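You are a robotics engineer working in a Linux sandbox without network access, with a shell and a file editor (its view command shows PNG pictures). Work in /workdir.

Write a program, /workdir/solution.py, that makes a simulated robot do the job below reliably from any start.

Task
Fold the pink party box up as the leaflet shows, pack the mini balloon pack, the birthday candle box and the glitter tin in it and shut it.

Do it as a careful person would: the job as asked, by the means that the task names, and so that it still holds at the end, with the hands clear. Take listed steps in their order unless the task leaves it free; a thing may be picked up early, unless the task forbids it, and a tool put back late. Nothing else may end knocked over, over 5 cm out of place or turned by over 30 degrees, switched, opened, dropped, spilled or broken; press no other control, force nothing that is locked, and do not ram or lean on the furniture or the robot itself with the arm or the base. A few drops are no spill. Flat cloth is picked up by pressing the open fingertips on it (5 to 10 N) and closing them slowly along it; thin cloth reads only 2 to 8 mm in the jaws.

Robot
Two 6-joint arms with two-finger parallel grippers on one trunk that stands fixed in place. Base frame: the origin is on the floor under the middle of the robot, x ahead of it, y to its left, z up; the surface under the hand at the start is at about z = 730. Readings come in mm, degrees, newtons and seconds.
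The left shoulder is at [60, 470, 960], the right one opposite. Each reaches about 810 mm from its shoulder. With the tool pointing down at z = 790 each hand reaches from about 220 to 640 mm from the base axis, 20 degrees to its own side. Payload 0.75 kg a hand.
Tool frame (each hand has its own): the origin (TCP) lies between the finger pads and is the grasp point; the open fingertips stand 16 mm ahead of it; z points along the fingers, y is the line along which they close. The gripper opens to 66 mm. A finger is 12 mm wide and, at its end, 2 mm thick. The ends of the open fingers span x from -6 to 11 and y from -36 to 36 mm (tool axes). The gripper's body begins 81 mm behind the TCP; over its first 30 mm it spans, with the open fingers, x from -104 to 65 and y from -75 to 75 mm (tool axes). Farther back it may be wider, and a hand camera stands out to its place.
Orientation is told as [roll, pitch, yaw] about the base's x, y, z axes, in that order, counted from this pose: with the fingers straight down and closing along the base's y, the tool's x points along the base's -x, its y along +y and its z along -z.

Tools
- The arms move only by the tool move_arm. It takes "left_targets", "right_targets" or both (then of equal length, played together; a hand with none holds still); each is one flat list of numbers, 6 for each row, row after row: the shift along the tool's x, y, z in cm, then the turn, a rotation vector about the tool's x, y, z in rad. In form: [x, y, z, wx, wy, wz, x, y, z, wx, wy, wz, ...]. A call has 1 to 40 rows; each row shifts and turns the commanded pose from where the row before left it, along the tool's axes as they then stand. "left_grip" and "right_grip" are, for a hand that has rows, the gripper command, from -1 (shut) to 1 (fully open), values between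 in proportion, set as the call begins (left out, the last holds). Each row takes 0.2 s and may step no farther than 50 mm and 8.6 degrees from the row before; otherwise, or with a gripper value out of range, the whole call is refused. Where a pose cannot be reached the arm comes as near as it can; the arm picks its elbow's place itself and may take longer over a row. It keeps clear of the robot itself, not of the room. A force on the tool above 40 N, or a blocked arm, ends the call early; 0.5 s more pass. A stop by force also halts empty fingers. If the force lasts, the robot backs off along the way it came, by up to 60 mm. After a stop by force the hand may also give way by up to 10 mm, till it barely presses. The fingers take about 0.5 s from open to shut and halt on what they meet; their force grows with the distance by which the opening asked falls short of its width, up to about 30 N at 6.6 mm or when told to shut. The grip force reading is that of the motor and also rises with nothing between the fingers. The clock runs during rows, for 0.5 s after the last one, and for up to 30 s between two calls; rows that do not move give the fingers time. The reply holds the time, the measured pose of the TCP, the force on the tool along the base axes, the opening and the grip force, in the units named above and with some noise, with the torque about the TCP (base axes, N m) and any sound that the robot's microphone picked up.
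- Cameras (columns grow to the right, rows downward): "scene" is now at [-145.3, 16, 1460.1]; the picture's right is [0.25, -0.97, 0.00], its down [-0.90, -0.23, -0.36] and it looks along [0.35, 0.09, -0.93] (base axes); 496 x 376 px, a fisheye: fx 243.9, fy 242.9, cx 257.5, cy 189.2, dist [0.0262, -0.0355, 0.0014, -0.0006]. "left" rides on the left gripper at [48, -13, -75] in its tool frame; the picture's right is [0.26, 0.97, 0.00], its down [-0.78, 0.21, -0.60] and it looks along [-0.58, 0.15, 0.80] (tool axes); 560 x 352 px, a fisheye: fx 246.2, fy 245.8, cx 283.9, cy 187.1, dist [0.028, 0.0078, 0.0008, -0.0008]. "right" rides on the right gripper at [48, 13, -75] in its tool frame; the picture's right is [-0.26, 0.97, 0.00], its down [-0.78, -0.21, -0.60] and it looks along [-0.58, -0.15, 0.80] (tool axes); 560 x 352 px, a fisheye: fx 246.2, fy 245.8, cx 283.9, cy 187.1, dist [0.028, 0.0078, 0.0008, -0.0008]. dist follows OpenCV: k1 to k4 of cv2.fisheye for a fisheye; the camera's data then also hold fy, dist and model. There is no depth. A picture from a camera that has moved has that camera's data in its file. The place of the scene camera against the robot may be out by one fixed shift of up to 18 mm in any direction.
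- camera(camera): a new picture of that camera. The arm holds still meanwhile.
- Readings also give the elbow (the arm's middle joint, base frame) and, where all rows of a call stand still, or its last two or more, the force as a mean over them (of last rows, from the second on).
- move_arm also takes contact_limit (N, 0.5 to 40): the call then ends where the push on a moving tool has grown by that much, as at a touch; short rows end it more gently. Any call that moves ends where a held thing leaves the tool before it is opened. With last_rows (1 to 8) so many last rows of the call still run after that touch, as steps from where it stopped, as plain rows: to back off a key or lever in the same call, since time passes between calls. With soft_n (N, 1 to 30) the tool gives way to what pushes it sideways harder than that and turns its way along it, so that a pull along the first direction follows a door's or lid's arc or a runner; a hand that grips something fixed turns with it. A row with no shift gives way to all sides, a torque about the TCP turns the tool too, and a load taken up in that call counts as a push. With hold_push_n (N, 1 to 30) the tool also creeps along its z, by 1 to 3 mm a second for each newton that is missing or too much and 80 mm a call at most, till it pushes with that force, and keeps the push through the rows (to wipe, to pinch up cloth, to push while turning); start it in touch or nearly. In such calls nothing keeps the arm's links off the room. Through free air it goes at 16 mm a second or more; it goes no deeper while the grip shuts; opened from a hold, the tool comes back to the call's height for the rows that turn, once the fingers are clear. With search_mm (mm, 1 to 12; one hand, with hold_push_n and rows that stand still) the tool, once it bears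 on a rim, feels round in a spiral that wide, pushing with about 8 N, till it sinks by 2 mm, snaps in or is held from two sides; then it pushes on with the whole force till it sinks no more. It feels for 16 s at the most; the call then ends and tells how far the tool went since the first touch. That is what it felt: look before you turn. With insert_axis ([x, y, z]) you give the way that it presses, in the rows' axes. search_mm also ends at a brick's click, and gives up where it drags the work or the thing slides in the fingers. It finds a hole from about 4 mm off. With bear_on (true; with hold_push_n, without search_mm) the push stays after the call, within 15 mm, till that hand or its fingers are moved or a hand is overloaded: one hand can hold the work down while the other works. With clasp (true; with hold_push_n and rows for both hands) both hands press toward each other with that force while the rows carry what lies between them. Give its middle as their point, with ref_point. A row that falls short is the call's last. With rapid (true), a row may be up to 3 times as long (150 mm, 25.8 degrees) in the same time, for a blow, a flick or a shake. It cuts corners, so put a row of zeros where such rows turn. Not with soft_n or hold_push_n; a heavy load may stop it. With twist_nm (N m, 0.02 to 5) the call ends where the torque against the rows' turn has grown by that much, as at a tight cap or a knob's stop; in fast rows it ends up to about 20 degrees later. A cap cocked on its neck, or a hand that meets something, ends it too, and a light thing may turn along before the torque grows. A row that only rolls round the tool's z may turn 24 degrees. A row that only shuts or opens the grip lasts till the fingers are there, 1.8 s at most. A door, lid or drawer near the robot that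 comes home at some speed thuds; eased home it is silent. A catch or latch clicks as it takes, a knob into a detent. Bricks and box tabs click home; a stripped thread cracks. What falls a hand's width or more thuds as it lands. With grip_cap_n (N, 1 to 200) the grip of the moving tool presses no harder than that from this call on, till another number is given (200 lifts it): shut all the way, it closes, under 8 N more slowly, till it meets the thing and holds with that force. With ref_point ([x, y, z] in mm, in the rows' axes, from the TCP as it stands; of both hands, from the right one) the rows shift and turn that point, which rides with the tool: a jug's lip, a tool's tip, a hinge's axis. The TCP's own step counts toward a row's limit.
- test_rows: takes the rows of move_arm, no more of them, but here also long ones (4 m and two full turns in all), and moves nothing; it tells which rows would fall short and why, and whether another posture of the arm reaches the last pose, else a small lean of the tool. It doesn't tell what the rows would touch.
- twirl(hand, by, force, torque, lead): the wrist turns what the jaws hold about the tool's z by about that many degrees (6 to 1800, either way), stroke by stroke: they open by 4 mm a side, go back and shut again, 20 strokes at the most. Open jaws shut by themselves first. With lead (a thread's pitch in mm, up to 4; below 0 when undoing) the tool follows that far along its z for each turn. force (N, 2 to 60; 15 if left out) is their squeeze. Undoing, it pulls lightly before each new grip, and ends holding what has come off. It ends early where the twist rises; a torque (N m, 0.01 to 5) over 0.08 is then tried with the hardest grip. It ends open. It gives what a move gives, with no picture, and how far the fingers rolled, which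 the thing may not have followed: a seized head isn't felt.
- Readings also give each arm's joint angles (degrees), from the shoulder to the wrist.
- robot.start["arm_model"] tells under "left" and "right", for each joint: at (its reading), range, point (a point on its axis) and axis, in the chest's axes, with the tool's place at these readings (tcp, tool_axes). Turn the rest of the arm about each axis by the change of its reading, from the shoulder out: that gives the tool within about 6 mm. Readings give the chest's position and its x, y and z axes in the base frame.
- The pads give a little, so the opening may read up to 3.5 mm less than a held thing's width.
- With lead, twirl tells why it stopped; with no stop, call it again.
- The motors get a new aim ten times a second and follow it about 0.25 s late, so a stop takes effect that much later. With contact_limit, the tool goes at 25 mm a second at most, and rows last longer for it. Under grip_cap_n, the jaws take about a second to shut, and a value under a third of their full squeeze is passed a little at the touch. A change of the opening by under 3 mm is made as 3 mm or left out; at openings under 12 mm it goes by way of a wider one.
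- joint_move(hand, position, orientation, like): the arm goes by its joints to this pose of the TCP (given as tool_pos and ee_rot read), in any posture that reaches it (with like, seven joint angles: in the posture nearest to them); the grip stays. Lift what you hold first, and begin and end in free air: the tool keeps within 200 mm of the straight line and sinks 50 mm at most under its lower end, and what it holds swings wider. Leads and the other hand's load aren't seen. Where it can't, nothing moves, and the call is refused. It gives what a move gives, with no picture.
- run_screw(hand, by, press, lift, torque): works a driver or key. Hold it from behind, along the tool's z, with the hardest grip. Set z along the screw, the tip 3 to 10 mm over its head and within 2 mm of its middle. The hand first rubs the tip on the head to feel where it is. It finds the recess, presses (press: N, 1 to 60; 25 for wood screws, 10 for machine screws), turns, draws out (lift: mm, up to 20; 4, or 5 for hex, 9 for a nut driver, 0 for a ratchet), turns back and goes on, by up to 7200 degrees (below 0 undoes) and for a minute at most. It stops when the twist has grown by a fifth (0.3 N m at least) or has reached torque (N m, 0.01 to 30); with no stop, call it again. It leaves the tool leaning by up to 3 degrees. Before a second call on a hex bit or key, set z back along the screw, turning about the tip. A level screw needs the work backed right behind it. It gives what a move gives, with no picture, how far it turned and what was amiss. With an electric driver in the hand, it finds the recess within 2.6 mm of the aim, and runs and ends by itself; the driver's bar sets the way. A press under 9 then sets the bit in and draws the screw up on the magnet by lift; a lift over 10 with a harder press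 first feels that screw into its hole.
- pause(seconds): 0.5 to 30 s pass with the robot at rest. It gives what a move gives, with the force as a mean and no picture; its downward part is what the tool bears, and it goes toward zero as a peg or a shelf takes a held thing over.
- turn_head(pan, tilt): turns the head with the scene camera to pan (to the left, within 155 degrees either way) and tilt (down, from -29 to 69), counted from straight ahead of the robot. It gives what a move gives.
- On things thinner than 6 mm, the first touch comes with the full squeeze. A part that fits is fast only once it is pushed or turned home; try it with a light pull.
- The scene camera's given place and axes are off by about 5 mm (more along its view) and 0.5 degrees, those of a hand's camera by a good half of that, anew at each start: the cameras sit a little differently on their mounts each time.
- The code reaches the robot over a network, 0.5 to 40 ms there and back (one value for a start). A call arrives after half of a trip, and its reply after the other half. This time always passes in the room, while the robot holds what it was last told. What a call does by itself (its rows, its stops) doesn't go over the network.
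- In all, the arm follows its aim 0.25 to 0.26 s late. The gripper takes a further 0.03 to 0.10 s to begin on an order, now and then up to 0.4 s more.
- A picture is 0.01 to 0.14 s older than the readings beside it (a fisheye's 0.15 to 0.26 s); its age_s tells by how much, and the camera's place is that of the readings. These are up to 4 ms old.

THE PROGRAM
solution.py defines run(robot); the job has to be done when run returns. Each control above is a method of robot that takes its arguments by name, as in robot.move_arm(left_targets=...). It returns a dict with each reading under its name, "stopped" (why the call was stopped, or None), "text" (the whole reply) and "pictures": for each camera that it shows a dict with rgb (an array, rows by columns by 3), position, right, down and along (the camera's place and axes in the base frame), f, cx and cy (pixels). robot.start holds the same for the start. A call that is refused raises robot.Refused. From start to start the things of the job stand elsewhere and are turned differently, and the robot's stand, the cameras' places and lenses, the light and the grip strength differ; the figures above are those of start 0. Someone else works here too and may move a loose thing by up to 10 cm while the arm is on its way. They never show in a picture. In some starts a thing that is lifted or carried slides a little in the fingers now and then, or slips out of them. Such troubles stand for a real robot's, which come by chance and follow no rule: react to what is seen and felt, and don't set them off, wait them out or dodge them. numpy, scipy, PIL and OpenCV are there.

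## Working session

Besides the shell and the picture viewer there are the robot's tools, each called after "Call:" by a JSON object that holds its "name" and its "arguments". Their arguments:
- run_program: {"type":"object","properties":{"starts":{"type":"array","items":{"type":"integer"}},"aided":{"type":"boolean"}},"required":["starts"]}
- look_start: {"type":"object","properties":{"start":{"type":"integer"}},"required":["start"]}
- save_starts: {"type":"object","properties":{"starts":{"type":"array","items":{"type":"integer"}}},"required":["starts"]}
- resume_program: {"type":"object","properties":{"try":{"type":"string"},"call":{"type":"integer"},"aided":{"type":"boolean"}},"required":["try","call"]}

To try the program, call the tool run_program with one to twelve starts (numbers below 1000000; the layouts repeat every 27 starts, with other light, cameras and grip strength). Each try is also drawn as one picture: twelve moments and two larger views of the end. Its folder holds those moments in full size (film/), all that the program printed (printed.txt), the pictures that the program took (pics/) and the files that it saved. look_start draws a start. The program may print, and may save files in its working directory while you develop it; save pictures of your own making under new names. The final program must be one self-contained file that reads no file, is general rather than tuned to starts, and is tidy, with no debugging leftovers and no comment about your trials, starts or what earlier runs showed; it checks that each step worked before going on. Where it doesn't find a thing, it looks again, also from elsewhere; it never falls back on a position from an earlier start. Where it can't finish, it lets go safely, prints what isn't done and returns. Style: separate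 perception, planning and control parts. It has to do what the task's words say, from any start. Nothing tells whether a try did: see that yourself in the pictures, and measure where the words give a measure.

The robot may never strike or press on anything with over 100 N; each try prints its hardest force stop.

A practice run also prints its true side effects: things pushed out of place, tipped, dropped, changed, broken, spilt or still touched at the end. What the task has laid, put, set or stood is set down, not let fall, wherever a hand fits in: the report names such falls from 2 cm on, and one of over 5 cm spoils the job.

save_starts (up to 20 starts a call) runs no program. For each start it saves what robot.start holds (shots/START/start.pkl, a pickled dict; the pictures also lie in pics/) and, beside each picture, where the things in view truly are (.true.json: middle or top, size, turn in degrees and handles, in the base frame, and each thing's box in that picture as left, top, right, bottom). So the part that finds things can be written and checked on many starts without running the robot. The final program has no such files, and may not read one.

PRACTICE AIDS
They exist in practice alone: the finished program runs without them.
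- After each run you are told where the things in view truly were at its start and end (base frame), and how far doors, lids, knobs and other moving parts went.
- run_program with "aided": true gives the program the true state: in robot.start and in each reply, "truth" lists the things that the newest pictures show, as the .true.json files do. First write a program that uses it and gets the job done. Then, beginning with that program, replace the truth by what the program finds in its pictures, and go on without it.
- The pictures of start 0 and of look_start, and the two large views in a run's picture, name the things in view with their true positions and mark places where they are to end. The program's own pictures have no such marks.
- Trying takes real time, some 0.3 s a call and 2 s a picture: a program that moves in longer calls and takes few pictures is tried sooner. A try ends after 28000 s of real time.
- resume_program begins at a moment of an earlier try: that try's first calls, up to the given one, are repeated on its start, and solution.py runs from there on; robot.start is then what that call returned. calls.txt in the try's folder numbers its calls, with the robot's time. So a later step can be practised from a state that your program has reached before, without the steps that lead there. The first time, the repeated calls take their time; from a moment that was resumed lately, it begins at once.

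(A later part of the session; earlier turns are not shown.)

```bash
cd /workdir; sed -n 320,358p src/steps.py; sed -n '/^48[0-9] /,+0p;/^49[0-9] /,+0p' runs/094_start128/trace.txt | cut -c1-260; grep -n "" runs/094_start128/trace.txt | tail -75 | cut -c1-230
```

```text
        way = [pose(t * shift) @ side_grip(box, side, *(np.array(first) + t * np.subtract(last, first)))
               for t in np.linspace(0, 1, 10)[1:]]
        self.move(arm, way, speed=60, partner=pose(shift) @ self.other(arm).goal if slide else None)
        box = self.box = Box(*(box.place + shift), box.angles)
        self.wait(SETTING_TIME / 2)
        self.move(arm, [side_grip(box, side, 62, 32), side_grip(box, side, 48, 36)], speed=60)
        self.let_go(arm, 30, 45)
        self.box = box.folded({names[1]: 38})
        self.look(arm, expected={names[0]: 42})
        self.check_fold(names[0], 20)

    def hold_ridge(self, side, lean=18):
        """That side's hand holds the box down by its finished wall."""
        arm = self.arm_at(side)
        self.approach(arm, lambda box: backed(ridge_hold(box, side, lean), 50), 50)
        self.press(arm, ridge_hold(self.box, side, lean), 16)

    def draw_ears(self, side):
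        """Two fingers bear on the ears' top edges and draw them together, which holds both long walls upright."""
        arm = self.arm_at(side)
        self.approach(arm, lambda box: raised(backed(ear_draw(box, side, 0)[0], 50), 30), ear_draw(self.box, side, 0)[1])
        stance, gap = ear_draw(self.box, side, 0)
        self.move(arm, [raised(stance, 14)], gap=gap)
        self.press(arm, stance, 6)
        for part in (0.33, 0.67, 1):
            stance, gap = ear_draw(self.box, side, part)
            arm.push = -(6 + 6 * part) * Z
            self.move(arm, [stance])
            self.grip(arm, gap, still=1)
        self.box = self.box.folded({"front wall": 88, "back wall": 88})
        self.look(self.other(arm))
        self.ease_front_wall(arm, gap)

    def ease_front_wall(self, arm, gap):
        """The front finger lets its ear go back if the wall leans inwards, where it would bar the inner wall's way."""
        for _ in range(2):
            lean = self.box.angles["front wall"] - 90
            if lean < 0.5:
                return
482 771s LOOK approach:40<tuck_lid moved[0.9 1.4 -0.0][-0.0 -0.0 0.5] err[-7.6 9.5 -0.0][-0.2 -0.2 0.9] lwt=88(84) rlwg=88(94)
483 773s tuck_lid:582<shut_lid l [37 33 170] e[-2 1 -1] g35.3 F[4 -3 3] tf=46
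484 778s tuck_lid:585<shut_lid l [-37 29 69] e[-6 -2 1] g36.3 F[-2 0 8] lid=77 tf=103
485 779s tuck_lid:586<shut_lid l [-42 30 69] e[-0 -0 -1] g50.2 F[5 -7 -3] tf=100
486 780s tuck_lid:587<shut_lid l [-48 30 66] e[3 -1 1] g66.0 F[4 -2 4] 
486 780s CLEAR the left arm does not reach [272. 129. 780.]
487 781s back_out:626<clear_hands r [-18 -75 60] e[-1 -0 -2] g50.2 F[5 8 -6] 
488 783s back_out:627<clear_hands r [-15 -97 92] e[1 -0 -1] g66.0 F[6 9 -7] 
489 784s back_out:626<clear_hands l [-51 31 69] e[-2 0 -1] g66.0 F[5 -7 -5] 
490 785s back_out:627<clear_hands l [-67 41 131] e[-1 1 -2] g66.0 F[1 0 -6] 
491 790s park<clear_hands:619 r [-6 -250 270] e[-0 -1 -0] g66.0 F[-1 -0 -6] 
492 795s park<clear_hands:619 l [15 298 282] e[-2 -1 1] g66.0 F[1 -2 4] 
494 798s swing l [-84 54 240] e[-1 -1 0] g66.0 F[1 -1 3] 
495 799s survey 
497 806s swing l [-6 187 122] e[-2 -1 1] g66.0 F[3 -1 4] 
498 807s survey 
367:441 708s crimp_flap:545<fold_wing 
368:442 709s crimp_flap:546<fold_wing r [35 -44 102] e[-1 -0 -1] g40.3 F[6 8 -8] rlwg=127
369:443 711s crimp_flap:548<fold_wing r [29 -113 120] e[0 -0 1] g40.3 F[6 7 -7] rlwg=94
370:445 712s crimp_flap:549<fold_wing 
371:446 712s LOOK crimp_flap:549<fold_wing moved[0.7 1.5 0.0][-0.0 0.0 1.6] err[-8.6 8.8 -0.1][0.3 0.4 1.6] lfe=85(89) lwt=89(84) liw=102(96) rlwg=88(94)
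372:447 714s release<fold_lid_flaps:567 l [-18 139 134] e[-1 0 -1] g50.5 F[6 -4 -3] 
373:448 716s swing<approach:39<hold_ridge r [-14 -102 100] e[1 -1 -1] g50.2 F[0 -1 -6] 
374:451 717s LOOK approach:40<hold_ridge moved[0.9 -0.6 -0.0][-0.0 0.0 -1.0] err[-7.4 8.0 0.4][0.0 0.3 0.5] lwt=89(84) liw=102(96) rlwg=88(94)
375:452 719s press<hold_ridge:335<fold_lid_flaps r [-11 -74 71] e[1 -1 -1] g50.2 F[2 3 3] bw=91
376:453 720s press<hold_ridge:335<fold_lid_flaps r [-16 -73 61] e[1 -0 1] g50.2 F[1 -0 5] 
377:454 720s press<hold_ridge:335<fold_lid_flaps r [-16 -73 60] e[1 -1 0] g50.5 F[-1 -4 13] 
378:455 721s press<hold_ridge:335<fold_lid_flaps r [-16 -73 60] e[1 -1 -0] g50.8 F[-1 -5 16] 
379:455 721s == fold_wing[1, 26, 66]
380:456 723s swing<approach:39<bend_flap l [38 133 173] e[-3 -0 0] g30.4 F[-7 5 -2] 
381:459 724s LOOK approach:40<bend_flap moved[-0.8 -0.7 -0.0][0.0 0.0 -0.3] err[-8.7 6.9 -0.3][-0.2 -0.1 0.3] rlwg=88(94)
382:460 725s bend_flap:528<fold_wing l [40 107 125] e[-1 -0 1] g30.4 F[1 -1 4] 
383:461 727s pinch:46<bend_flap l [41 107 125] e[-0 -1 1] g1.9 F[3 0 5] 
384:462 733s bend_flap:530<fold_wing l [16 87 125] e[-0 1 1] g1.9 F[-4 8 2] llwg=74
385:463 736s bend_flap:531<fold_wing l [25 102 124] e[-2 -0 1] g1.9 F[-7 3 0] llwg=35
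386:464 738s let_go<bend_flap:532<fold_wing l [13 118 163] e[-2 1 -1] g19.8 F[5 -6 -2] 
387:466 739s bend_flap:533<fold_wing 
388:467 739s LOOK bend_flap:533<fold_wing moved[-1.8 0.8 -0.0][0.0 0.0 0.3] err[-9.2 7.8 0.1][-0.1 -0.1 -0.1] lwt=88(84) llwg=32(35) rlwg=88(94)
389:468 744s swing<crimp_flap:540<fold_wing l [43 149 122] e[-3 0 2] g37.8 F[3 -1 4] 
390:469 746s crimp_flap:541<fold_wing l [26 64 101] e[-3 1 -0] g37.8 F[-7 5 4] llwg=119
391:470 748s crimp_flap:544<fold_wing l [31 59 101] e[3 3 -0] g20.1 F[-5 6 3] lid=4 llwg=145
392:471 749s crimp_flap:544<fold_wing l [35 55 101] e[3 4 1] g13.3 F[-5 7 4] llwg=160
393:472 757s crimp_flap:545<fold_wing 
394:473 758s crimp_flap:546<fold_wing l [30 58 102] e[-4 -1 -1] g40.3 F[6 -3 -5] lid=0 llwg=130
395:474 760s crimp_flap:548<fold_wing l [21 126 123] e[-3 -0 -0] g40.3 F[6 -3 -7] llwg=95
396:476 761s crimp_flap:549<fold_wing 
397:477 761s LOOK crimp_flap:549<fold_wing moved[-0.1 0.6 -0.0][-0.0 0.0 0.7] err[-8.7 8.3 -0.4][-0.2 -0.1 0.4] lwt=88(84) llwg=97(95) rlwg=88(94)
398:477 761s == shut_lid
399:478 770s swing<approach:39<tuck_lid l [43 29 252] e[-0 -1 30] g35.3 F[1 -1 3] 
400:479 770s swing<approach:39<tuck_lid l [41 30 220] e[-2 -0 -1] g35.3 F[2 -2 2] 
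401:482 771s LOOK approach:40<tuck_lid moved[0.9 1.4 -0.0][-0.0 -0.0 0.5] err[-7.6 9.5 -0.0][-0.2 -0.2 0.9] lwt=88(84) rlwg=88(94)
402:483 773s tuck_lid:582<shut_lid l [37 33 170] e[-2 1 -1] g35.3 F[4 -3 3] tf=46
403:484 778s tuck_lid:585<shut_lid l [-37 29 69] e[-6 -2 1] g36.3 F[-2 0 8] lid=77 tf=103
404:485 779s tuck_lid:586<shut_lid l [-42 30 69] e[-0 -0 -1] g50.2 F[5 -7 -3] tf=100
405:486 780s tuck_lid:587<shut_lid l [-48 30 66] e[3 -1 1] g66.0 F[4 -2 4] 
406:486 780s CLEAR the left arm does not reach [272. 129. 780.]
407:487 781s back_out:626<clear_hands r [-18 -75 60] e[-1 -0 -2] g50.2 F[5 8 -6] 
408:488 783s back_out:627<clear_hands r [-15 -97 92] e[1 -0 -1] g66.0 F[6 9 -7] 
409:489 784s back_out:626<clear_hands l [-51 31 69] e[-2 0 -1] g66.0 F[5 -7 -5] 
410:490 785s back_out:627<clear_hands l [-67 41 131] e[-1 1 -2] g66.0 F[1 0 -6] 
411:491 790s park<clear_hands:619 r [-6 -250 270] e[-0 -1 -0] g66.0 F[-1 -0 -6] 
412:492 795s park<clear_hands:619 l [15 298 282] e[-2 -1 1] g66.0 F[1 -2 4] 
413:494 798s swing l [-84 54 240] e[-1 -1 0] g66.0 F[1 -1 3] 
414:495 799s survey 
415:497 806s swing l [-6 187 122] e[-2 -1 1] g66.0 F[3 -1 4] 
416:498 807s survey 
417:500 811s swing l [14 300 280] e[-2 1 -1] g66.0 F[0 2 -5] 
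418:501 814s swing r [-67 -38 245] e[0 0 -0] g66.0 F[-2 -6 -1] 
419:502 815s survey 
420:504 822s swing r [-20 -169 121] e[-1 0 0] g66.0 F[6 6 -5] 
421:505 823s survey 
422:507 828s swing r [-6 -251 270] e[0 -1 -0] g66.0 F[1 -0 -5] 
423:507 828s SURVEY [317 107 3] true[325 100 2] lid=76(77) tf=97(100)
424:507 828s == shut_lid
425:508 834s swing<approach:39<shut_lid l [-52 30 104] e[-1 0 0] g66.0 F[1 -1 4] 
426:511 835s LOOK approach:40<shut_lid moved[-1.1 -1.7 0.0][-0.0 -0.0 -1.0] err[-8.7 6.1 0.3][0.1 -0.2 -0.1] lfe=84(89) lwt=89(84) liw=102(95) rlwg=88(94)
427:512 838s shut_lid:595 l [-52 27 55] e[-0 -1 1] g66.0 F[1 -2 5] lid=88 tf=92
428:513 839s shut_lid:597 l [-54 30 50] e[-2 2 -3] g66.0 F[0 -2 6] lid=92 tf=88
429:514 848s shut_lid:598 
430:515 851s shut_lid:599 l [-53 28 133] e[-1 0 -1] g66.0 F[-0 1 -6] 
431:516 858s swing<shut_lid:603 l [-7 184 121] e[-2 -1 0] g66.0 F[4 -0 4] 
432:518 859s shut_lid:604 
433:520 860s shut_lid:604 
434:521 860s LOOK shut_lid:604 moved[0.2 1.4 0.0][-0.0 0.0 0.6] err[-8.6 7.2 0.3][0.1 -0.0 0.4] lid=112(92) lfe=84(89) lwt=90(84) liw=103(95) rlwg=88(94)
435:521 860s CLEAR None
436:522 861s back_out:626<clear_hands l [-9 184 121] e[-2 -0 -0] g66.0 F[1 -2 1] 
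437:523 862s back_out:627<clear_hands l [-9 184 121] e[-3 -0 -0] g66.0 F[1 -1 1] 
438:524 863s back_out:626<clear_hands r [-5 -251 276] e[-0 -1 0] g66.0 F[2 2 -3] 
439:525 864s back_out:627<clear_hands r [-5 -251 276] e[-0 -1 1] g66.0 F[2 2 -3] 
440:526 869s park<clear_hands:619 l [16 300 281] e[-1 1 -0] g66.0 F[-0 2 -5] 
441:527 869s park<clear_hands:619 r [-5 -250 271] e[0 0 2] g66.0 F[-3 -3 -0] 
```

```bash
cd /workdir; cat src/control.py; cat src/plan.py
```

```text
from plan import *

# ---------------------------------------------------------------------------
# Control. A hand's pose is that of the point between the ends of its fingers.
# ---------------------------------------------------------------------------

TIP = pose([2.5, 0, 16])
OPENING = 66.0
SAG = np.array([0.15, 0.152, 0.135, 0.85, 0.85, 0.85])
DEAD_BAND = np.array([0.27, 0.0, 0.48, 0.18, 0.16, 0.38])
DEAD_BAND_BY_LOAD = np.array([0.0, 0.093, 0.0, 0.0, 0.0, 0.0])
PUSH_GAIN = 1.3
ROW_TIME = 0.2
ROW_LIMIT = (48.0, 8.4)
JOINT_STEP = 10.0
NOTHING = np.empty((0, 3))


def camera_mount(side):
    m = 1 if side == "left" else -1
    axes = np.array([[0.2560 * m, 0.9667, 0], [-0.7757, 0.2054 * m, -0.5968], [-0.5769, 0.1528 * m, 0.8024]])
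    return pose([48, -13 * m, -75], Rotation.from_matrix(axes.T).as_matrix())


class Head:
    """Carries the scene camera. Its errors are a shift and a turn."""

    doubt = np.array([12.0] * 3 + [0.6] * 3)
    closeness = 0.3

    def __init__(self):
        self.errors = np.zeros(6)

    def camera_at(self, told, errors=None):
        e = self.errors if errors is None else errors
        return told @ pose(e[:3], from_rotvec(e[3:]))


class Arm:
    """One arm: its calibration, its state and the rows that drive it."""

    doubt = np.array([0.7, 0.7, 0.7, 2.0, 2.0, 3.0, 6.0, 6.0, 4.0, 3.0, 3.0, 3.0, 0.35, 0.35, 0.35])
    closeness = 1.0

    def __init__(self, start, side):
        self.side = side
        self.chain = Chain(start, side)
        self.mount = camera_mount(side)
        self.errors = np.zeros(15)
        self.joints = self.chain.home.copy()
        self.carried = NOTHING
        self.read(start)
        self.resync()

    def hand_at(self, q, errors=None):
        """True hand pose for joint readings. Errors: joint zeros, shoulder shift, camera shift and turn."""
        e = self.errors if errors is None else errors
        return pose(e[6:9]) @ self.chain.forward(q + e[:6]) @ TIP

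    def camera_at(self, q, errors=None):
        e = self.errors if errors is None else errors
        mount = pose(e[9:12], from_rotvec(e[12:15])) @ pose(rotation=self.mount[:3, :3])
        return self.hand_at(q, e) @ inverse(TIP) @ pose(self.mount[:3, 3]) @ mount

    def joints_for(self, hand, seed=None):
        """Joint readings for a hand pose, next to the seed if one is given; None if out of reach."""
        tool = pose(-self.errors[6:9]) @ hand @ inverse(TIP)
        q = self.chain.posture(tool) if seed is None else self.chain.solve(tool, seed + self.errors[:6])
        if q is None or not self.chain.within(q - self.errors[:6]):
            return None
        return q - self.errors[:6]

    def reach(self, hand, seed=None):
        """Joint readings for a hand pose that the arm has to reach."""
        q = self.joints_for(hand, seed)
        if q is None:
            raise Trouble(f"the {self.side} arm does not reach {np.round(hand[:3, 3])}")
        return q

    @property
    def hand(self):
        return self.hand_at(self.joints)

    @property
    def goal(self):
        return self.hand_at(self.aim)

    def read(self, reply):
        s = self.side
        self.reading = pose(reply[s + "_tool_pos"], from_rpy(reply[s + "_ee_rot"]))
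        rough = np.array(reply[s + "_joint angles"], float)[JOINTS]
        fine = self.chain.solve(self.reading, rough)
        self.joints = rough if fine is None or np.abs(fine - rough).max() > 1 else fine
        self.gap = reply[s + "_finger_gap"]
        self.force = np.array(reply.get(s + "_mean force", reply[s + "_contact_force"]), float)

    def resync(self):
        """The robot has set its command so that the arm stays; how exactly is not known."""
        self.command = self.chain.forward(self.joints - SAG * self.chain.load(self.joints))
        self.command_known = False
        self.aim = self.joints.copy()
        self.lead = np.zeros(6)
        self.trim = np.zeros(6)
        self.push, self.push_point = np.zeros(3), np.zeros(3)

    def rest_on(self, finger):
        """Takes the pose that the hand has got to as its aim, bearing on one fingertip. Returns pose and tip."""
        self.aim, self.trim[:] = self.joints.copy(), 0
        self.push_point = np.array([1.2, finger * self.gap / 2, 0])
        return self.hand, apply(self.hand, self.push_point)

    def command_for(self, q):
        """The commanded pose that takes the joints on to q, given their sag and their friction."""
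        self.lead = np.clip(self.lead + (q - self.aim) / 0.15, -1, 1)
        self.aim = q
        weight, load = self.chain.load(q), self.chain.load(q, -PUSH_GAIN * self.push, apply(TIP, self.push_point))
        if self.push[2] < -4:
            self.lead[1] = np.sign(weight - load)[1]
        band = DEAD_BAND + DEAD_BAND_BY_LOAD * np.abs(weight)
        return self.chain.forward(q + self.trim - SAG * load + band * self.lead)

    def row_to(self, command):
        step = inverse(self.command) @ command
        self.command = command
        return [*(step[:3, 3] / 10), *np.radians(to_rotvec(step[:3, :3]))]


class Body:
    """Both arms, moved by hand poses in the base frame."""

    def __init__(self, robot):
        self.robot = robot
        self.left, self.right = Arm(robot.start, "left"), Arm(robot.start, "right")
        self.heard = ""
        self.box = None

    def take(self, reply):
        self.left.read(reply)
        self.right.read(reply)
        self.heard += str(reply.get("heard", ""))
        return reply

    def call(self, control, **arguments):
        """Runs one of the robot's controls and takes in its readings."""
        try:
            return self.take(control(**arguments))
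        except self.robot.Refused as refusal:
            self.left.resync()
            self.right.resync()
            raise Trouble(str(refusal)) from None

    def wake(self, arm):
        """Makes the commanded pose known; the hand has to be in free air."""
        q = arm.joints
        command = arm.chain.forward(q - SAG * arm.chain.load(q))
        self.call(self.robot.joint_move, hand=arm.side, position=command[:3, 3].tolist(),
                  orientation=to_rpy(command[:3, :3]).tolist())
        arm.resync()
        arm.command, arm.command_known, arm.aim = command, True, q

    def other(self, arm):
        return self.right if arm is self.left else self.left

    def play(self, arm, path, gap=None, still=0, partner=None, **options):
        """Runs through joint positions while the other hand goes to `partner`."""
        paths, other = {arm: list(path)}, self.other(arm)
        if partner is not None:
            paths[other] = [other.reach(blend(other.goal, partner, (i + 1) / len(path)), other.aim) for i in range(len(path))]
        rows = {mover: [] for mover in paths}
        for i in range(len(path) + still):
            ends = {mover: (mover.command, mover.command_for(qs[min(i, len(qs) - 1)])) for mover, qs in paths.items()}
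            parts = 1 + int(max((np.array(gap_between(*pair)) / ROW_LIMIT).max() for pair in ends.values()))
            for mover, pair in ends.items():
                rows[mover] += [mover.row_to(blend(*pair, (part + 1) / parts)) for part in range(parts)]
        order = dict(options)
        if gap is not None:
            order[arm.side + "_grip"] = float(np.clip(2 * gap / OPENING - 1, -1, 1))
        for first in range(0, len(rows[arm]), 40):
            for mover in rows:
                order[mover.side + "_targets"] = np.ravel(rows[mover][first:first + 40]).tolist()
            reply = self.call(self.robot.move_arm, **order)
            if not reply["stopped"] and "out of reach" not in reply["text"]:
                continue
            kept = other.aim, other.push
            arm.resync()
            other.resync()
            if len(arm.carried) or "left the tool" not in (reply["stopped"] or ""):
                raise Trouble((reply["stopped"] or f"the {arm.side} arm fell short").split(";")[0])
            if partner is None and kept[1].any():
                other.push = kept[1]
                self.play(other, [kept[0]])
            reached = np.abs(np.array(path) - arm.joints).max(1).argmin()
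            return self.play(arm, path[reached:], gap, still, partner, **options)

    @staticmethod
    def line(arm, *poses, speed=110, spin=30):
        """Joint positions along straight lines through the poses."""
        path, here = [arm.aim], arm.goal
        for target in poses:
            distance, angle = gap_between(here, target)
            rows = max(1, int(np.ceil(max(distance / speed, angle / spin) / ROW_TIME)))
            while True:
                part = [path[-1]]
                for row in range(1, rows + 1):
                    part.append(arm.reach(blend(here, target, row / rows), part[-1]))
                if np.abs(np.diff(part, axis=0)).max() < JOINT_STEP or rows > 60:
                    break
                rows += 1 + rows // 2
            path += part[1:]
            here = target
        return path[1:]

    def move(self, arm, poses, speed=110, spin=30, **options):
        self.play(arm, self.line(arm, *poses, speed=speed, spin=spin), **options)

    def swing(self, arm, target, gap=None, **options):
        """To a pose by the joints, round what stands in the way."""
        if not arm.command_known:
            with suppress(Trouble):
                self.wake(arm)
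        path = [arm.aim]
        for stop in free_way(arm, self.other(arm), self.box, arm.reach(target), max(arm.gap, gap or 0)):
            probe = [arm.chain.forward(q) for q in np.linspace(path[-1], stop, 11)]
            distance, angle = 10 * np.max([gap_between(a, b) for a, b in zip(probe, probe[1:])], axis=0)
            rows = int(np.ceil(max(distance / 35, angle / 6.8, np.abs(stop - path[-1]).max() / 8, 1)))
            path += list(np.linspace(path[-1], stop, rows + 1)[1:])
        arm.trim[:] = 0
        self.play(arm, path[1:], gap=gap, **options)

    def grip(self, arm, gap, still=2, **options):
        self.play(arm, [arm.aim], gap=gap, still=still, **options)

    def glide(self, arm, target, **options):
        """Comes down to a pose exactly: no joint turns back on the last stretch, and the error on the way is taken up."""
        end = arm.reach(target, arm.aim)
        near = arm.reach(raised(target, 9), end)
        step = np.where(near < end, -1, 1) * np.maximum(np.abs(near - end), 0.4)
        self.play(arm, self.line(arm, arm.hand_at(end + 2.5 * step)) + [end + 1.7 * step, end + step], **options)
        arm.trim += np.clip(arm.aim - arm.joints, -1, 1)
        self.play(arm, [end + step / 2, end], **options)

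    def lower(self, arm, target, **options):
        """Comes straight down to a pose, and takes up what the arm stays too high."""
        self.move(arm, [target], **options)
        short = (arm.hand - target)[2, 3]
        if short > 9:
            raise Trouble(f"something is in the way of the {arm.side} hand")
        if short > 2:
            self.move(arm, [raised(target, 1 - min(short, 7))], **options)

    def press(self, arm, contact, force):
        """Comes down on a surface and bears on it."""
        self.glide(arm, contact)
        arm.push, arm.push_point = -min(force, 12) * Z, np.zeros(3)
        self.play(arm, [arm.aim])
        arm.push = -force * Z
        self.move(arm, [raised(contact, (arm.hand - contact)[2, 3])])

    def let_up(self, arm, poses, **options):
        """Stops pushing and moves on."""
        arm.push = np.zeros(3)
        self.move(arm, poses, **options)

    def wait(self, seconds):
        self.call(self.robot.pause, seconds=seconds)

    def arm_at(self, side):
        return self.left if side == LEFT else self.right

    def let_go(self, arm, gap=44, distance=70):
        here = arm.goal
        self.let_up(arm, [here, here, backed(here, distance)], gap=gap, grip_cap_n=200)

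    def release(self, arm):
        """Takes away a hand that bears on something."""
        self.let_up(arm, [backed(arm.hand, 12), backed(arm.hand, 90)])

    def park(self, arm, **options):
        self.swing(arm, hand_pose(PARKING[arm.side], -Z, -X), **options)
from room import *

# ---------------------------------------------------------------------------
# Planning: hand poses for the moves that fold the box
# ---------------------------------------------------------------------------


PARKING = {"left": (330, 400, 1010), "right": (330, -150, 1000)}


def hand_pose(point, pointing, camera):
    """The fingers point along `pointing`; the small camera is on the side of `camera`."""
    z = unit(pointing)
    y = unit(np.cross(z, camera))
    return pose(point, np.column_stack([np.cross(y, z), y, z]))


def slant(side, outward, ahead=0.0):
    """Downward; the wrist stands out to one side of the box and towards its lid by these angles."""
    return -unit([np.tan(np.radians(ahead)), side * np.tan(np.radians(outward)), 1])


def pitched(x, angle, height=0.0):
    """The blank raised, with its lid end turned up about the line across it at x."""
    return pose(height * Z) @ hinge([x, 0, 0], Y, -angle)


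def drag_stance(box):
    """Both fingertips on the blank's floor, at the end of it where the hand has more room."""
    return max((box.frame @ hand_pose([x, 0, CARD + 1], -Z, -X) for x in (35, -30)),
               key=lambda hand: min(40, room_left(apply(hand, PALM))))


def lever_stance(box):
    """One fingertip inside the front wall's crease, the other beyond its edge: the pose, the first one's inset, the span.

    A flat wall is taken at its thumb notch, which leaves the jaws more room."""
    panel, angle = PANELS["front wall"], np.radians(box.angles["front wall"])
    length, aside = (47.0, -1.2) if angle < 0.15 else (panel.length, 30.0)
    reach, height = length * np.cos(angle), length * np.sin(angle)
    inset = np.clip(61 - reach, 6, 16)
    pivot = panel.crease - panel.out * inset + aside * Y + CARD / 2 * Z
    hand = box.frame @ pose(pivot, turn(panel.axis, -2.65)) @ hand_pose(panel.out * 65.3 / 2, -Z, Y)
    return hand, inset, inset + reach - 0.09 * height


def wall_grip(box, angle):
    """The front wall pinched from its edge, as it stands at that angle."""
    return box.folded({"front wall": angle}).frames()["front wall"] @ hand_pose([-72.5, 30, CARD / 2], X, Y)


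def flap_grip(box, side, y):
    """A flat side flap pinched from its end, with the fingertips that far from the box's middle."""
    return box.frames()[SIDE_NAME[side] + " outer wall"] @ hand_pose([-5, side * y, CARD / 2], -side * Y, -X)


def flap_lowered(place, height, roll, bend):
    """The right hand holds the blank by its flap; the blank's left end is rolled down, and the flap bent up."""
    tilt = pose(height * Z) @ hinge([0, -83.3, 0], X, -roll)
    return flap_grip(Box(*place, {"right outer wall": bend}, tilt), RIGHT, 132)


def back_grip(box):
    """The back wall pinched from its left upper corner."""
    return box.frames()["back wall"] @ hand_pose([96.5, 71, CARD / 2], turn(Z, -41) @ -Y, X)


def hold_down(box, side):
    """Both fingertips on a flat outer wall."""
    return box.frame @ hand_pose([0, side * 118, CARD + 1], slant(side, 22), side * Y)


# The hand's slant (outward, ahead) and its turn about itself at the start, the middle and the end of an ear's way.
EAR_STANCE = {
    (LEFT, "back"): ((39, 41, 41), (5, -13, -20), (113, 158, 142)),
    (LEFT, "front"): ((32, 26, 26), (1, 2, 4), (82, 56, 50)),
    (RIGHT, "back"): ((29, 31, 30), (-1, -15, -20), (104, 133, 135)),
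    (RIGHT, "front"): ((17, 18, 32), (-7, -9, 8), (76, 38, 26)),
}
EAR_GAP = {"back": 36.0, "front": 26.0}


def ear_push(box, side, end, angle, away=0.0):
    """The ear stands between the fingers, and the outer one's tip pushes it near its lower edge."""
    name, sign = f"{SIDE_NAME[side]} {end} ear", 1 if end == "back" else -1
    outward, ahead, spin = (np.interp(angle, [0, 72, 144], knots) for knots in EAR_STANCE[side, end])
    wall = np.interp(angle, [0, 100], [box.angles[end + " wall"], 90])
    axes, ear = box.frame[:3, :3], box.folded({name: angle, end + " wall": wall}).frames()[name]
    reach = np.interp(angle, [0, 80, 144], [37, 31, 38])
    tip = hand_pose(apply(ear, [sign * 65.5, side * (80 + reach), 0]),
                    axes @ slant(side, outward, ahead), axes @ turn(Z, side * spin) @ X)
    finger = np.array([1, sign * side, 1])
    depth = apply(inverse(ear) @ tip, FINGER[FINGER[:, 2] == 0] * finger)[:, 2].max()
    return pose(-(depth + away) * ear[:3, 2]) @ tip @ pose([0, -finger[1] * EAR_GAP[end] / 2, 0])


def side_wall(box, side, outer, top, inner):
    """The inner wall's frame with the three creases of that side at these angles."""
    name = SIDE_NAME[side]
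    angles = {name + " outer wall": outer, name + " wall top": top, name + " inner wall": inner}
    return box.folded(angles).frames()[name + " inner wall"]


def side_grip(box, side, outer, top):
    """The inner wall pinched from its edge."""
    return side_wall(box, side, outer, top, 0) @ hand_pose([-14, side * 177, CARD / 2], -side * Y, X)


def astride(box, side, tip, gap, lean):
    """The jaws close across a side of the box; `tip` is the end of the finger that is nearer to the box's middle."""
    hand = hand_pose((0, 0, 0), box.frame[:3, :3] @ slant(side, lean), box.frame[:3, 0])
    return pose(tip + gap / 2 * hand[:3, 1] * np.sign(hand[:3, 1] @ box.frame[:3, 1] * side)) @ hand


def flap_sweep(box, side, gap):
    """The inner finger comes down outside a raised side flap and, well below its edge, pushes it over the ears."""
    edge = apply(inverse(box.frame) @ box.frames()[SIDE_NAME[side] + " inner wall"], [0, side * 199, 0])
    out, low = max(side * edge[1], 130) + 24, np.clip(edge[2] - 18, 45, 63)
    stations = ((out, edge[2] + 30), (out, low), (out - 40, low), (75, 63), (44, 63))
    return [astride(box, side, apply(box.frame, [-14, side * y, z]), gap, 0) for y, z in stations]


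def roll_push(box, side, angles, reach, gap, lean=0.0):
    """The inner finger bears with its tip on the inner wall, that far from its crease."""
    return astride(box, side, apply(side_wall(box, side, *angles), [-14, side * (145 + reach), -1]), gap, lean)


def flap_watch(box, side):
    """The hand stands over a side flap that is to be rolled."""
    return box.frame @ hand_pose([-14, side * 150, 130], -Z, X)


def wall_squeeze(box, side, height, gap, lean):
    """The jaws astride a side wall, the outer fingertip against it at that height."""
    return astride(box, side, apply(box.frame, [-14, side * 84.8, height]), -gap, lean)


def ridge_hold(box, side, lean=18):
    """Both fingertips on top of a finished side wall."""
    return box.frame @ hand_pose([-10, side * 80, 60], slant(side, lean), side * Y)


def ear_draw(box, side, part):
    """The fingers lie across the top edges of both ears and have drawn them that part of the way: pose and gap."""
    name = SIDE_NAME[side]
    goal = {"front wall": 91, "back wall": 94.5, name + " front ear": 104, name + " back ear": 104}
    frames = box.folded({crease: box.angles[crease] + part * (goal[crease] - box.angles[crease]) for crease in goal}).frames()
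    a, b = (apply(frames[f"{name} {end} ear"], [sign * 95.5, side * 116.6, CARD / 2])
            for end, sign in (("front", -1), ("back", 1)))
    hand = hand_pose((a + b) / 2, box.frame[:3, :3] @ slant(side, 48), side * box.frame[:3, 1])
    return hand @ pose([-8, 0, 9]), np.linalg.norm(a - b) - 8


def wall_pinch(box, side):
    """A finished side wall between the jaws."""
    return box.frame @ hand_pose([-24, side * 80, 30], -Z, X)


def goods_grip(frame, pitch):
    """A thing taken by its long sides. Its frame lies under its middle, with x along its length."""
    return frame @ hand_pose([-1, 0, 5.5], slant(LEFT, 0, -pitch), X)


def lid_flap(name, side):
    """For a flap of the lid: the way along its crease to the end where the hand is, and a point on that crease."""
    if name == "tuck flap":
        return side * Y, PANELS[name].crease + side * 48 * Y
    return X, PANELS[name].crease + 174 * X


def corner_grip(box, name, side, angle, slope=30, camera=1):
    """A flap of the lid pinched from its corner."""
    along, point = lid_flap(name, side)
    out, a = PANELS[name].out, np.radians(slope)
    grip = hand_pose(point + 28 * out, -along * np.cos(a) - out * np.sin(a), camera * out)
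    return box.folded({name: angle}).frames()[name] @ grip


def crimp_grip(box, name, side, angle, gap, slope=62, camera=1):
    """The jaws astride a crease of the lid: one finger behind the lid, the other with its tip on the flap."""
    along, point = lid_flap(name, side)
    out, a, frames = PANELS[name].out, np.radians(slope), box.folded({name: angle}).frames()
    tip = apply(inverse(frames["lid"]) @ frames[name], point - 20 * along + 34 * out - 3.5 * Z)
    return frames["lid"] @ hand_pose(tip - gap / 2 * Z, -along * np.cos(a) - out * np.sin(a), -camera * along)


TUCKED = 121.0


def lid_span(box, lid, tuck):
    """Where one fingertip bears on the lid and the other on the tuck flap."""
    frames = box.folded({"lid": lid, "tuck flap": tuck}).frames()
    return apply(frames["lid"], [170, 22, -0.5]), apply(frames["tuck flap"], [232, 22, -0.5])


def lid_hand(box, lid, tuck, gap, finger):
    """The jaws astride the tuck flap's crease, with the back finger (1) on the lid or the front one (-1) on the flap."""
    level = unit(np.subtract(*lid_span(box, np.clip(lid, 20, 58), TUCKED)))
    left, tip = box.frame[:3, 1], lid_span(box, lid, tuck)[finger < 0]
    return hand_pose(tip - finger * level * gap / 2, turn(level, -8) @ np.cross(left, level), -left)


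def viewpoint(target, bearing, tilt, spin, distance):
    """The hand's camera is that far from the target; the fingers lean by `tilt` and point towards `bearing`."""
    axes = turn(turn(Z, bearing) @ -Y, tilt) @ turn(Z, spin) @ FINGERS_DOWN
    return pose(target - axes @ (distance * unit([-0.27, 0, 1]) + [45, 0, -91]), axes)


# Hand poses from which the blank's pictures tell an arm's errors apart best.
CALIBRATION_POSES = {
    "left": [viewpoint([400, 230, TABLE], *stance) for stance in (
        (-30, 20, -90, 200), (-45, 20, -120, 200), (60, 45, 135, 240), (75, 35, -120, 200),
        (-180, 35, -45, 200), (60, 50, 15, 240), (-15, 30, 45, 200), (-75, 40, 150, 200))],
    "right": [viewpoint([370, 150, TABLE], *stance) for stance in (
        (60, 40, -75, 240), (30, 25, 15, 200), (120, 55, -30, 280), (120, 45, 45, 240),
        (30, 25, -180, 200), (105, 35, -165, 200), (75, 40, 105, 240), (75, 55, -90, 240))],
}
OVERVIEW = {"left": (-50, 25, 50, 330), "right": (60, 25, -60, 330)}
SIDE_VIEW = {"left": (-90, 55, -60, 300), "right": (90, 55, 60, 300)}
SEARCH_POSES = [viewpoint([x, y, TABLE], 45, 10, 0, 300) for x, y in ((310, -130), (450, -180), (450, -30), (330, 60))]


def survey_pose(arm, box, stance):
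    """The hand's camera looks at the box, or as near to it as the arm reaches."""
    middle = np.array([340, 110, TABLE + 30])
    target = np.clip(box.frame[:3, 3], middle - [10, 30, 0], middle + [60, 80, 0])
    hands = [viewpoint(point, *stance[arm.side]) for point in np.linspace(target, middle, 5)]
    return next((hand for hand in hands if arm.joints_for(backed(hand, -10)) is not None), hands[-1])


def plan_grasp(arm, name, frame, box, spot):
    """The hand's poses for taking a thing and, in the box's frame, for setting it down on the spot.

    The hand is to keep clear of the box, and the arm is to be as little stretched as may be."""
    card, skin, choices = cKDTree(box_points(box)), hand_points(GOODS[name][1] + 9), []

    def strain(hand, q):
        points = apply(hand, skin)
        room = min(room_left(points[-len(PALM):]), card.query(points)[0].min() + 4)
        return 3 * max(0, 10 - room) + max(0, 50 - q[2]) + max(0, 42 - q[2])
    for pitch in (18, 22, 26, 30, 34):
        place = goods_grip(pose(spot), pitch)
        end = arm.joints_for(box.frame @ place)
        if end is None:
            continue
        placing = pitch + strain(box.frame @ place, end)
        for spin in np.arange(0, 360, 20) if name == "glitter tin" else (0, 180, -8, 8, 172, 188):
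            pick = goods_grip(frame @ pose(rotation=turn(Z, spin)), pitch)
            q = arm.joints_for(pick)
            if q is not None and abs(q[5]) < 166 and arm.joints_for(raised(pick, 80), q) is not None:
                crooked = 0 if name == "glitter tin" else abs(wrap(spin, 180))
                rolling = abs(q[5] - end[5]) + 2 * abs(q[5] - arm.aim[5])
                choices.append((placing + strain(pick, q) + crooked + rolling / 60, pick, place))
    if not choices:
        raise Trouble(f"the {name} is out of reach")
    return min(choices, key=lambda choice: choice[0])[1:]
```

```bash
cd /workdir; cat src/kinematics.py; cat dev/traced.py; cat dev/dry2.py; ls runs/094_start128
```

```text
from geom import *

# ---------------------------------------------------------------------------
# Arm model
# ---------------------------------------------------------------------------

JOINTS = [0, 1, 3, 4, 5, 6]
LINK_MASS = (0.8, 0.32, 0.41, 0.12, 0.75)


class Chain:
    """The joints of one arm as the motors know them."""

    def __init__(self, start, side):
        model = start["arm_model"][side]
        chest = np.array(start["chest position"], float) * Z
        self.home = np.array(model["at"], float)[JOINTS]
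        self.limits = np.array(model["range"], float)[JOINTS]
        self.points = np.array(model["point"], float)[JOINTS] + chest
        self.axes = unit(np.array(model["axis"], float)[JOINTS])
        axes = Rotation.from_matrix(np.array(model["tool_axes"]).T).as_matrix()
        self.tool = pose(np.array(model["tcp"]) + chest, axes)
        self.cross = np.array([np.cross(np.eye(3), a) for a in self.axes])
        self.cross2 = self.cross @ self.cross

    def links(self, q):
        """Tool pose, joint points and joint axes."""
        a = np.radians(q - self.home)[:, None, None]
        turns = np.eye(3) + np.sin(a) * self.cross + (1 - np.cos(a)) * self.cross2
        r, t = np.eye(3), np.zeros(3)
        points, axes = np.empty((6, 3)), np.empty((6, 3))
        for i in range(6):
            points[i], axes[i] = r @ self.points[i] + t, r @ self.axes[i]
            r = r @ turns[i]
            t = points[i] - r @ self.points[i]
        return pose(t, r) @ self.tool, points, axes

    def forward(self, q):
        return self.links(q)[0]

    def solve(self, target, q):
        """Joint angles near q for a tool pose, or None."""
        q = np.array(q, float)
        for _ in range(30):
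            tool, points, axes = self.links(q)
            shift = target[:3, 3] - tool[:3, 3]
            spin = to_rotvec(target[:3, :3] @ tool[:3, :3].T)
            if np.abs(shift).max() < 0.01 and np.abs(spin).max() < 0.005:
                return q
            jacobian = np.vstack([np.radians(np.cross(axes, tool[:3, 3] - points).T), axes.T])
            step = np.linalg.solve(jacobian.T @ jacobian + 1e-6 * np.eye(6), jacobian.T @ np.r_[shift, spin])
            q += step * min(1.0, 25.0 / np.abs(step).max())
        return None

    def posture(self, target):
        """Joint angles for a tool pose with the elbow up and the wrist bent forward, or None."""
        wrist = apply(target, apply(inverse(self.tool), self.points[4])) - self.points[1]
        swing = np.degrees(np.arctan2(wrist[1], wrist[0])) * self.axes[0, 2]
        home = self.points[4] - self.points[1]
        q = self.home.copy()
        q[0] += swing - np.degrees(np.arctan2(home[1], home[0])) * self.axes[0, 2]
        q[1:5] = 30, 90, 0, 60
        q[5] += wrap(to_rotvec(self.forward(q)[:3, :3].T @ target[:3, :3])[2])
        q = self.solve(target, q)
        if q is None:
            return None
        if wrap(q[4]) < 0:
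            q[3:] = q[3] + 180, -q[4], q[5] + 180
        return wrap(q)

    def within(self, q, margin=2.0):
        return bool((q > self.limits[:, 0] + margin).all() and (q < self.limits[:, 1] - margin).all())

    def load(self, q, force=(0, 0, 0), point=(0, 0, 0)):
        """Torque about each joint (N m) of the arm's weight and of a force on a point of the tool."""
        tool, p, axes = self.links(q)
        centres = [(p[1] + p[2]) / 2, (p[2] + p[3]) / 2, (p[3] + p[4]) / 2,
                   p[4] + 45 * tool[:3, 2], apply(tool, [-10, 0, -100])]
        torque = (np.cross(apply(tool, point) - p, force) * axes).sum(1)
        for link, (mass, centre) in enumerate(zip(LINK_MASS, centres), 1):
            lever = centre - p[:link + 1]
            torque[:link + 1] += 9.81 * mass * (lever[:, 0] * axes[:link + 1, 1] - lever[:, 1] * axes[:link + 1, 0])
        return torque / 1000
"""Job with a trace of every call (uses the truth only for printing)"""
import sys; sys.path[:0]=['/workdir/dev','/workdir/src']
from base import Logged, readlog
from steps import *
import pickle,copy,inspect,time
np.set_printoptions(suppress=True,linewidth=200,precision=1)
def sh(n): return ''.join(w[0] for w in n.split())+('g' if 'wing' in n else '') if ' ' in n else n
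def f(v,p=0): return '['+' '.join('%.*f'%(p,x) for x in v)+']'
SKIP={'take','call','play','move','grip','wait','view','let_up','where','say','look','views','attempt','run','<lambda>','<listcomp>'}
class Traced(Job):
    ARM=('errors','command','command_known','aim','lead','trim','push','push_point')
    def __init__(s,robot,resume=None):
        s.tf=open('trace.txt','w'); s.T={}; s.G={}; s.ang={n:0. for n in CREASES}; s.shown=dict(s.ang); s.now=robot.start.get('t',0); s.true=None; s.states={}; s.mover=None; s.base=0
        super().__init__(Logged(robot)); s.truth(robot.start)
        if resume:
            S=pickle.load(open('/workdir/runs/%s/states.pkl'%resume[0],'rb')); k=resume[1]; d=S[k]; s.base=k
            for a,x in zip((s.left,s.right),d['arms']): a.__dict__.update(x)
            s.head.errors=d['head']; s.box=Box(*d['box'][0],*d['box'][1:]); s.__dict__.update({k:v for k,v in d['job'].items()}); s.ang={**d['ang'],**{n:x['now'] for n,x in s.T.items() if n in PANELS}}
    @property
    def ncall(s): return s.base+s.robot.n-1
    def keep(s,label):
        s.states[s.ncall]=copy.deepcopy(dict(arms=[{k:getattr(a,k) for k in s.ARM} for a in(s.left,s.right)],head=s.head.errors,box=(s.box.place,s.box.angles,s.box.tilt),ang=s.ang,job={k:getattr(s,k) for k in('first_place','spot')}))
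        pickle.dump(s.states,open('states.pkl','wb')); s.say('== %s'%label)
    def say(s,t): s.tf.write('%d %.0fs %s\n'%(s.ncall,s.now,t)); s.tf.flush()
    def where(s):
        out=[]; fr=inspect.currentframe()
        while fr:
            n=fr.f_code.co_name
            if n not in SKIP and '/src/' in fr.f_code.co_filename: out.append(n+(':%d'%fr.f_lineno if fr.f_code.co_filename.endswith('steps.py') and not any(':' in x for x in out) else ''))
            fr=fr.f_back
        k=[i for i,x in enumerate(out) if ':' in x]
        return '<'.join(out[max(0,k[0]-1):k[0]+2] if k else out[:1])
    def truth(s,o):
        if 'truth' not in o: return
        t=o['truth']; t=t['things'] if isinstance(t,dict) else t
        s.G.update({x['name']:x for x in t}); s.T={x['name'].replace('pink party ','').replace('box ',''):x for x in t}
        s.ang.update({n:x['now'] for n,x in s.T.items() if n in PANELS})
        if 'box' not in s.T: return
        b=s.T['box']; p=np.array(b['centre'][:2]+[b['yaw']+90],float); N=[n for n in s.T if n in PANELS]
        def mk(x): return Box(*x[:3],s.ang,pose(x[3]*Z,from_rotvec([*x[4:],0])))
        def res(x):
            F=mk(x).frames(); r=[apply(F['floor'],CARD/2*Z)-b['centre']]
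            for n in N:
                d=apply(F[n],PANELS[n].crease)-s.T[n]['pivot']; ax=F[n][:3,:3]@PANELS[n].axis; r+=[d-ax*(d@ax),30*np.cross(ax,s.T[n]['axis'])]
            return np.concatenate(r+[.01*x[3:]])
        s.true=mk(least_squares(res,np.r_[p,b['centre'][2]-731,0,0],max_nfev=8).x)
    def take(s,o):
        super().take(o); s.truth(o); s.now=o.get('t',s.now); a=s.mover; t=s.where()
        if a:
            B=(s.true or s.box).frame; t+=' %s %s e%s g%.1f F%s'%(a.side[0],f((inverse(B)@a.hand)[:3,3]),f(B[:3,:3].T@(a.hand-a.goal)[:3,3]),a.gap,f(B[:3,:3].T@a.force))
        ch=[n for n in CREASES if abs(s.ang[n]-s.shown[n])>2.5]; t+=' '+' '.join('%s=%.0f'%(sh(n),s.ang[n]) for n in ch); s.shown.update({n:s.ang[n] for n in ch})
        if s.true:
            p=np.r_[s.true.frame[:2,3],heading(s.true.frame),s.true.frame[2,3]-TABLE]
            if np.abs(p-getattr(s,'shownp',0)).max()>2.5: t+=' box'+f(p); s.shownp=p
        if o.get('stopped'): t+=' STOP '+o['stopped'][:80]
        if o.get('heard'): t+=' HEARD '+str(o['heard'])
        if 'out of reach' in o.get('text',''): t+=' OUT '+[v for k,v in o.items() if 'out of reach' in k][0][:110]
        if a or ch or not t.startswith(('calib','approach')): s.say(t)
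        return o
    def play(s,a,*x,**k):
        s.mover=a
        try: return super().play(a,*x,**k)
        finally: s.mover=None
    def view(s,arm=None):
        v=super().view(arm); s.truth(s.robot.last); s.robot.note('view',cam=arm.side if arm else 'scene',state=v.state,errors=v.carrier.errors.copy()); return v
    def look(s,*arms,expected=(),lifted=False):
        s.robot.note('look',box=(s.box.place,s.box.angles,s.box.tilt),expected=dict(expected),lifted=lifted); pre=s.box
        try: super().look(*arms,expected=expected,lifted=lifted)
        finally:
            s.robot.note('seen',box=(s.box.place,s.box.angles,s.box.tilt),true=s.true and (s.true.place,s.true.angles,s.true.tilt))
            def d(a,b): e=inverse(b.frame)@a.frame; return f(e[:3,3],1)+f(to_rotvec(e[:3,:3]),1)
            s.say('LOOK '+s.where()+' moved'+d(s.box,pre)+(' err'+d(s.box,s.true) if s.true else '')+' '+' '.join('%s=%.0f'%(sh(n),s.box.angles[n])+('(%.0f)'%s.ang[n] if n in s.T else '') for n in CREASES if n in expected or (n in s.T and abs(s.box.angles[n]-s.ang[n])>4)))
    def locate(s,name,*a,**k):
        F=super().locate(name,*a,**k); t=[x for n,x in s.G.items() if n.endswith(name)]; s.robot.note('locate',good=name,frame=F)
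        s.say('LOCATE %s %s'%(name,None if F is None else f([*F[:3,3],heading(F)],1)+(' true%s'%f(t[0]['centre'][:2]+[t[0]['foot_top_z'][0],t[0]['yaw']+90]) if t else ''))); return F
    def calibrate(s):
        super().calibrate(); s.say('CAL %s %s %s box%s true%s'%(f(s.left.errors,1),f(s.right.errors,1),f(s.head.errors,1),f(s.box.place,1),s.true and f(s.true.place,1)))
    def survey(s,creases):
        super().survey(creases); s.say('SURVEY %s true%s '%(f(s.box.place),s.true and f(s.true.place))+' '.join('%s=%.0f(%.0f)'%(sh(n),s.box.angles[n],s.ang[n]) for n in creases))
    def clear_hands(s):
        e=sys.exc_info()[1]; s.say('CLEAR %s'%e); super().clear_hands()
for name in 'get_ready raise_long_walls drag_blank lever_front_wall raise_front_wall hand_over crease_left_flap take_back_wall crease_right_flap raise_back_wall fold_ears hold fold_ear close_left_side close_right_side raise_side draw_ears roll_side pack fold_lid_flaps fold_wing shut_lid'.split():
    def wrapit(name):
        def g(s,*a,**k): s.keep(name+str(list(a) or '')); return getattr(Job,name)(s,*a,**k)
        return g
    setattr(Traced,name,wrapit(name))
SKIP.add('g')
from dry import *
import control,room
orig=room.free_way
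def fw(arm,other,box,end,gap,margin=24.):
    t=time.time(); way=orig(arm,other,box,end,gap); T=cKDTree(box_points(box)); N=cKDTree(arm_points(other,other.aim,other.gap))
    Q=[q for a,b in zip([arm.aim]+way,way) for q in np.linspace(a,b,int(np.abs(b-a).max()/2)+3)]
    C=np.array([[T.query(P)[0].min(),room_left(P),N.query(P)[0].min()] for P in(arm_points(arm,q,gap) for q in Q)])
    lo=C.min(0); e=np.minimum(C[0],C[-1]); fr=inspect.currentframe()
    while not fr.f_code.co_filename.endswith(('steps.py','dry.py')) or fr.f_code.co_name in('approach',): fr=fr.f_back
    if (lo<np.minimum(e-3,[21,17,34])).any() or time.time()-t>6: sys.stderr.write('   %s %s n%d lo%s ends%s %.1fs\n'%(fr.f_code.co_name,arm.side,len(way),lo,e,time.time()-t))
    return way
control.free_way=fw
for n in map(int,sys.argv[1:]):
    g=Dry(n); t0=time.time(); p=g.box.place
    try:
        import io,contextlib
        with contextlib.redirect_stdout(io.StringIO()): g.run()
    except Trouble as e:
        import traceback; print('   ',[x.name for x in traceback.extract_tb(e.__traceback__)][2:],e)
    print(n,p,' '.join('%s/%s %.0f'%(*k,v) for k,v in g.worst.items() if v<12 and k[1]!='arms'),'%.0fs'%(time.time()-t0),flush=True)
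calls.txt
film
film.png
log.pkl
pics
printed.txt
solution.py
states.pkl
trace.txt
```

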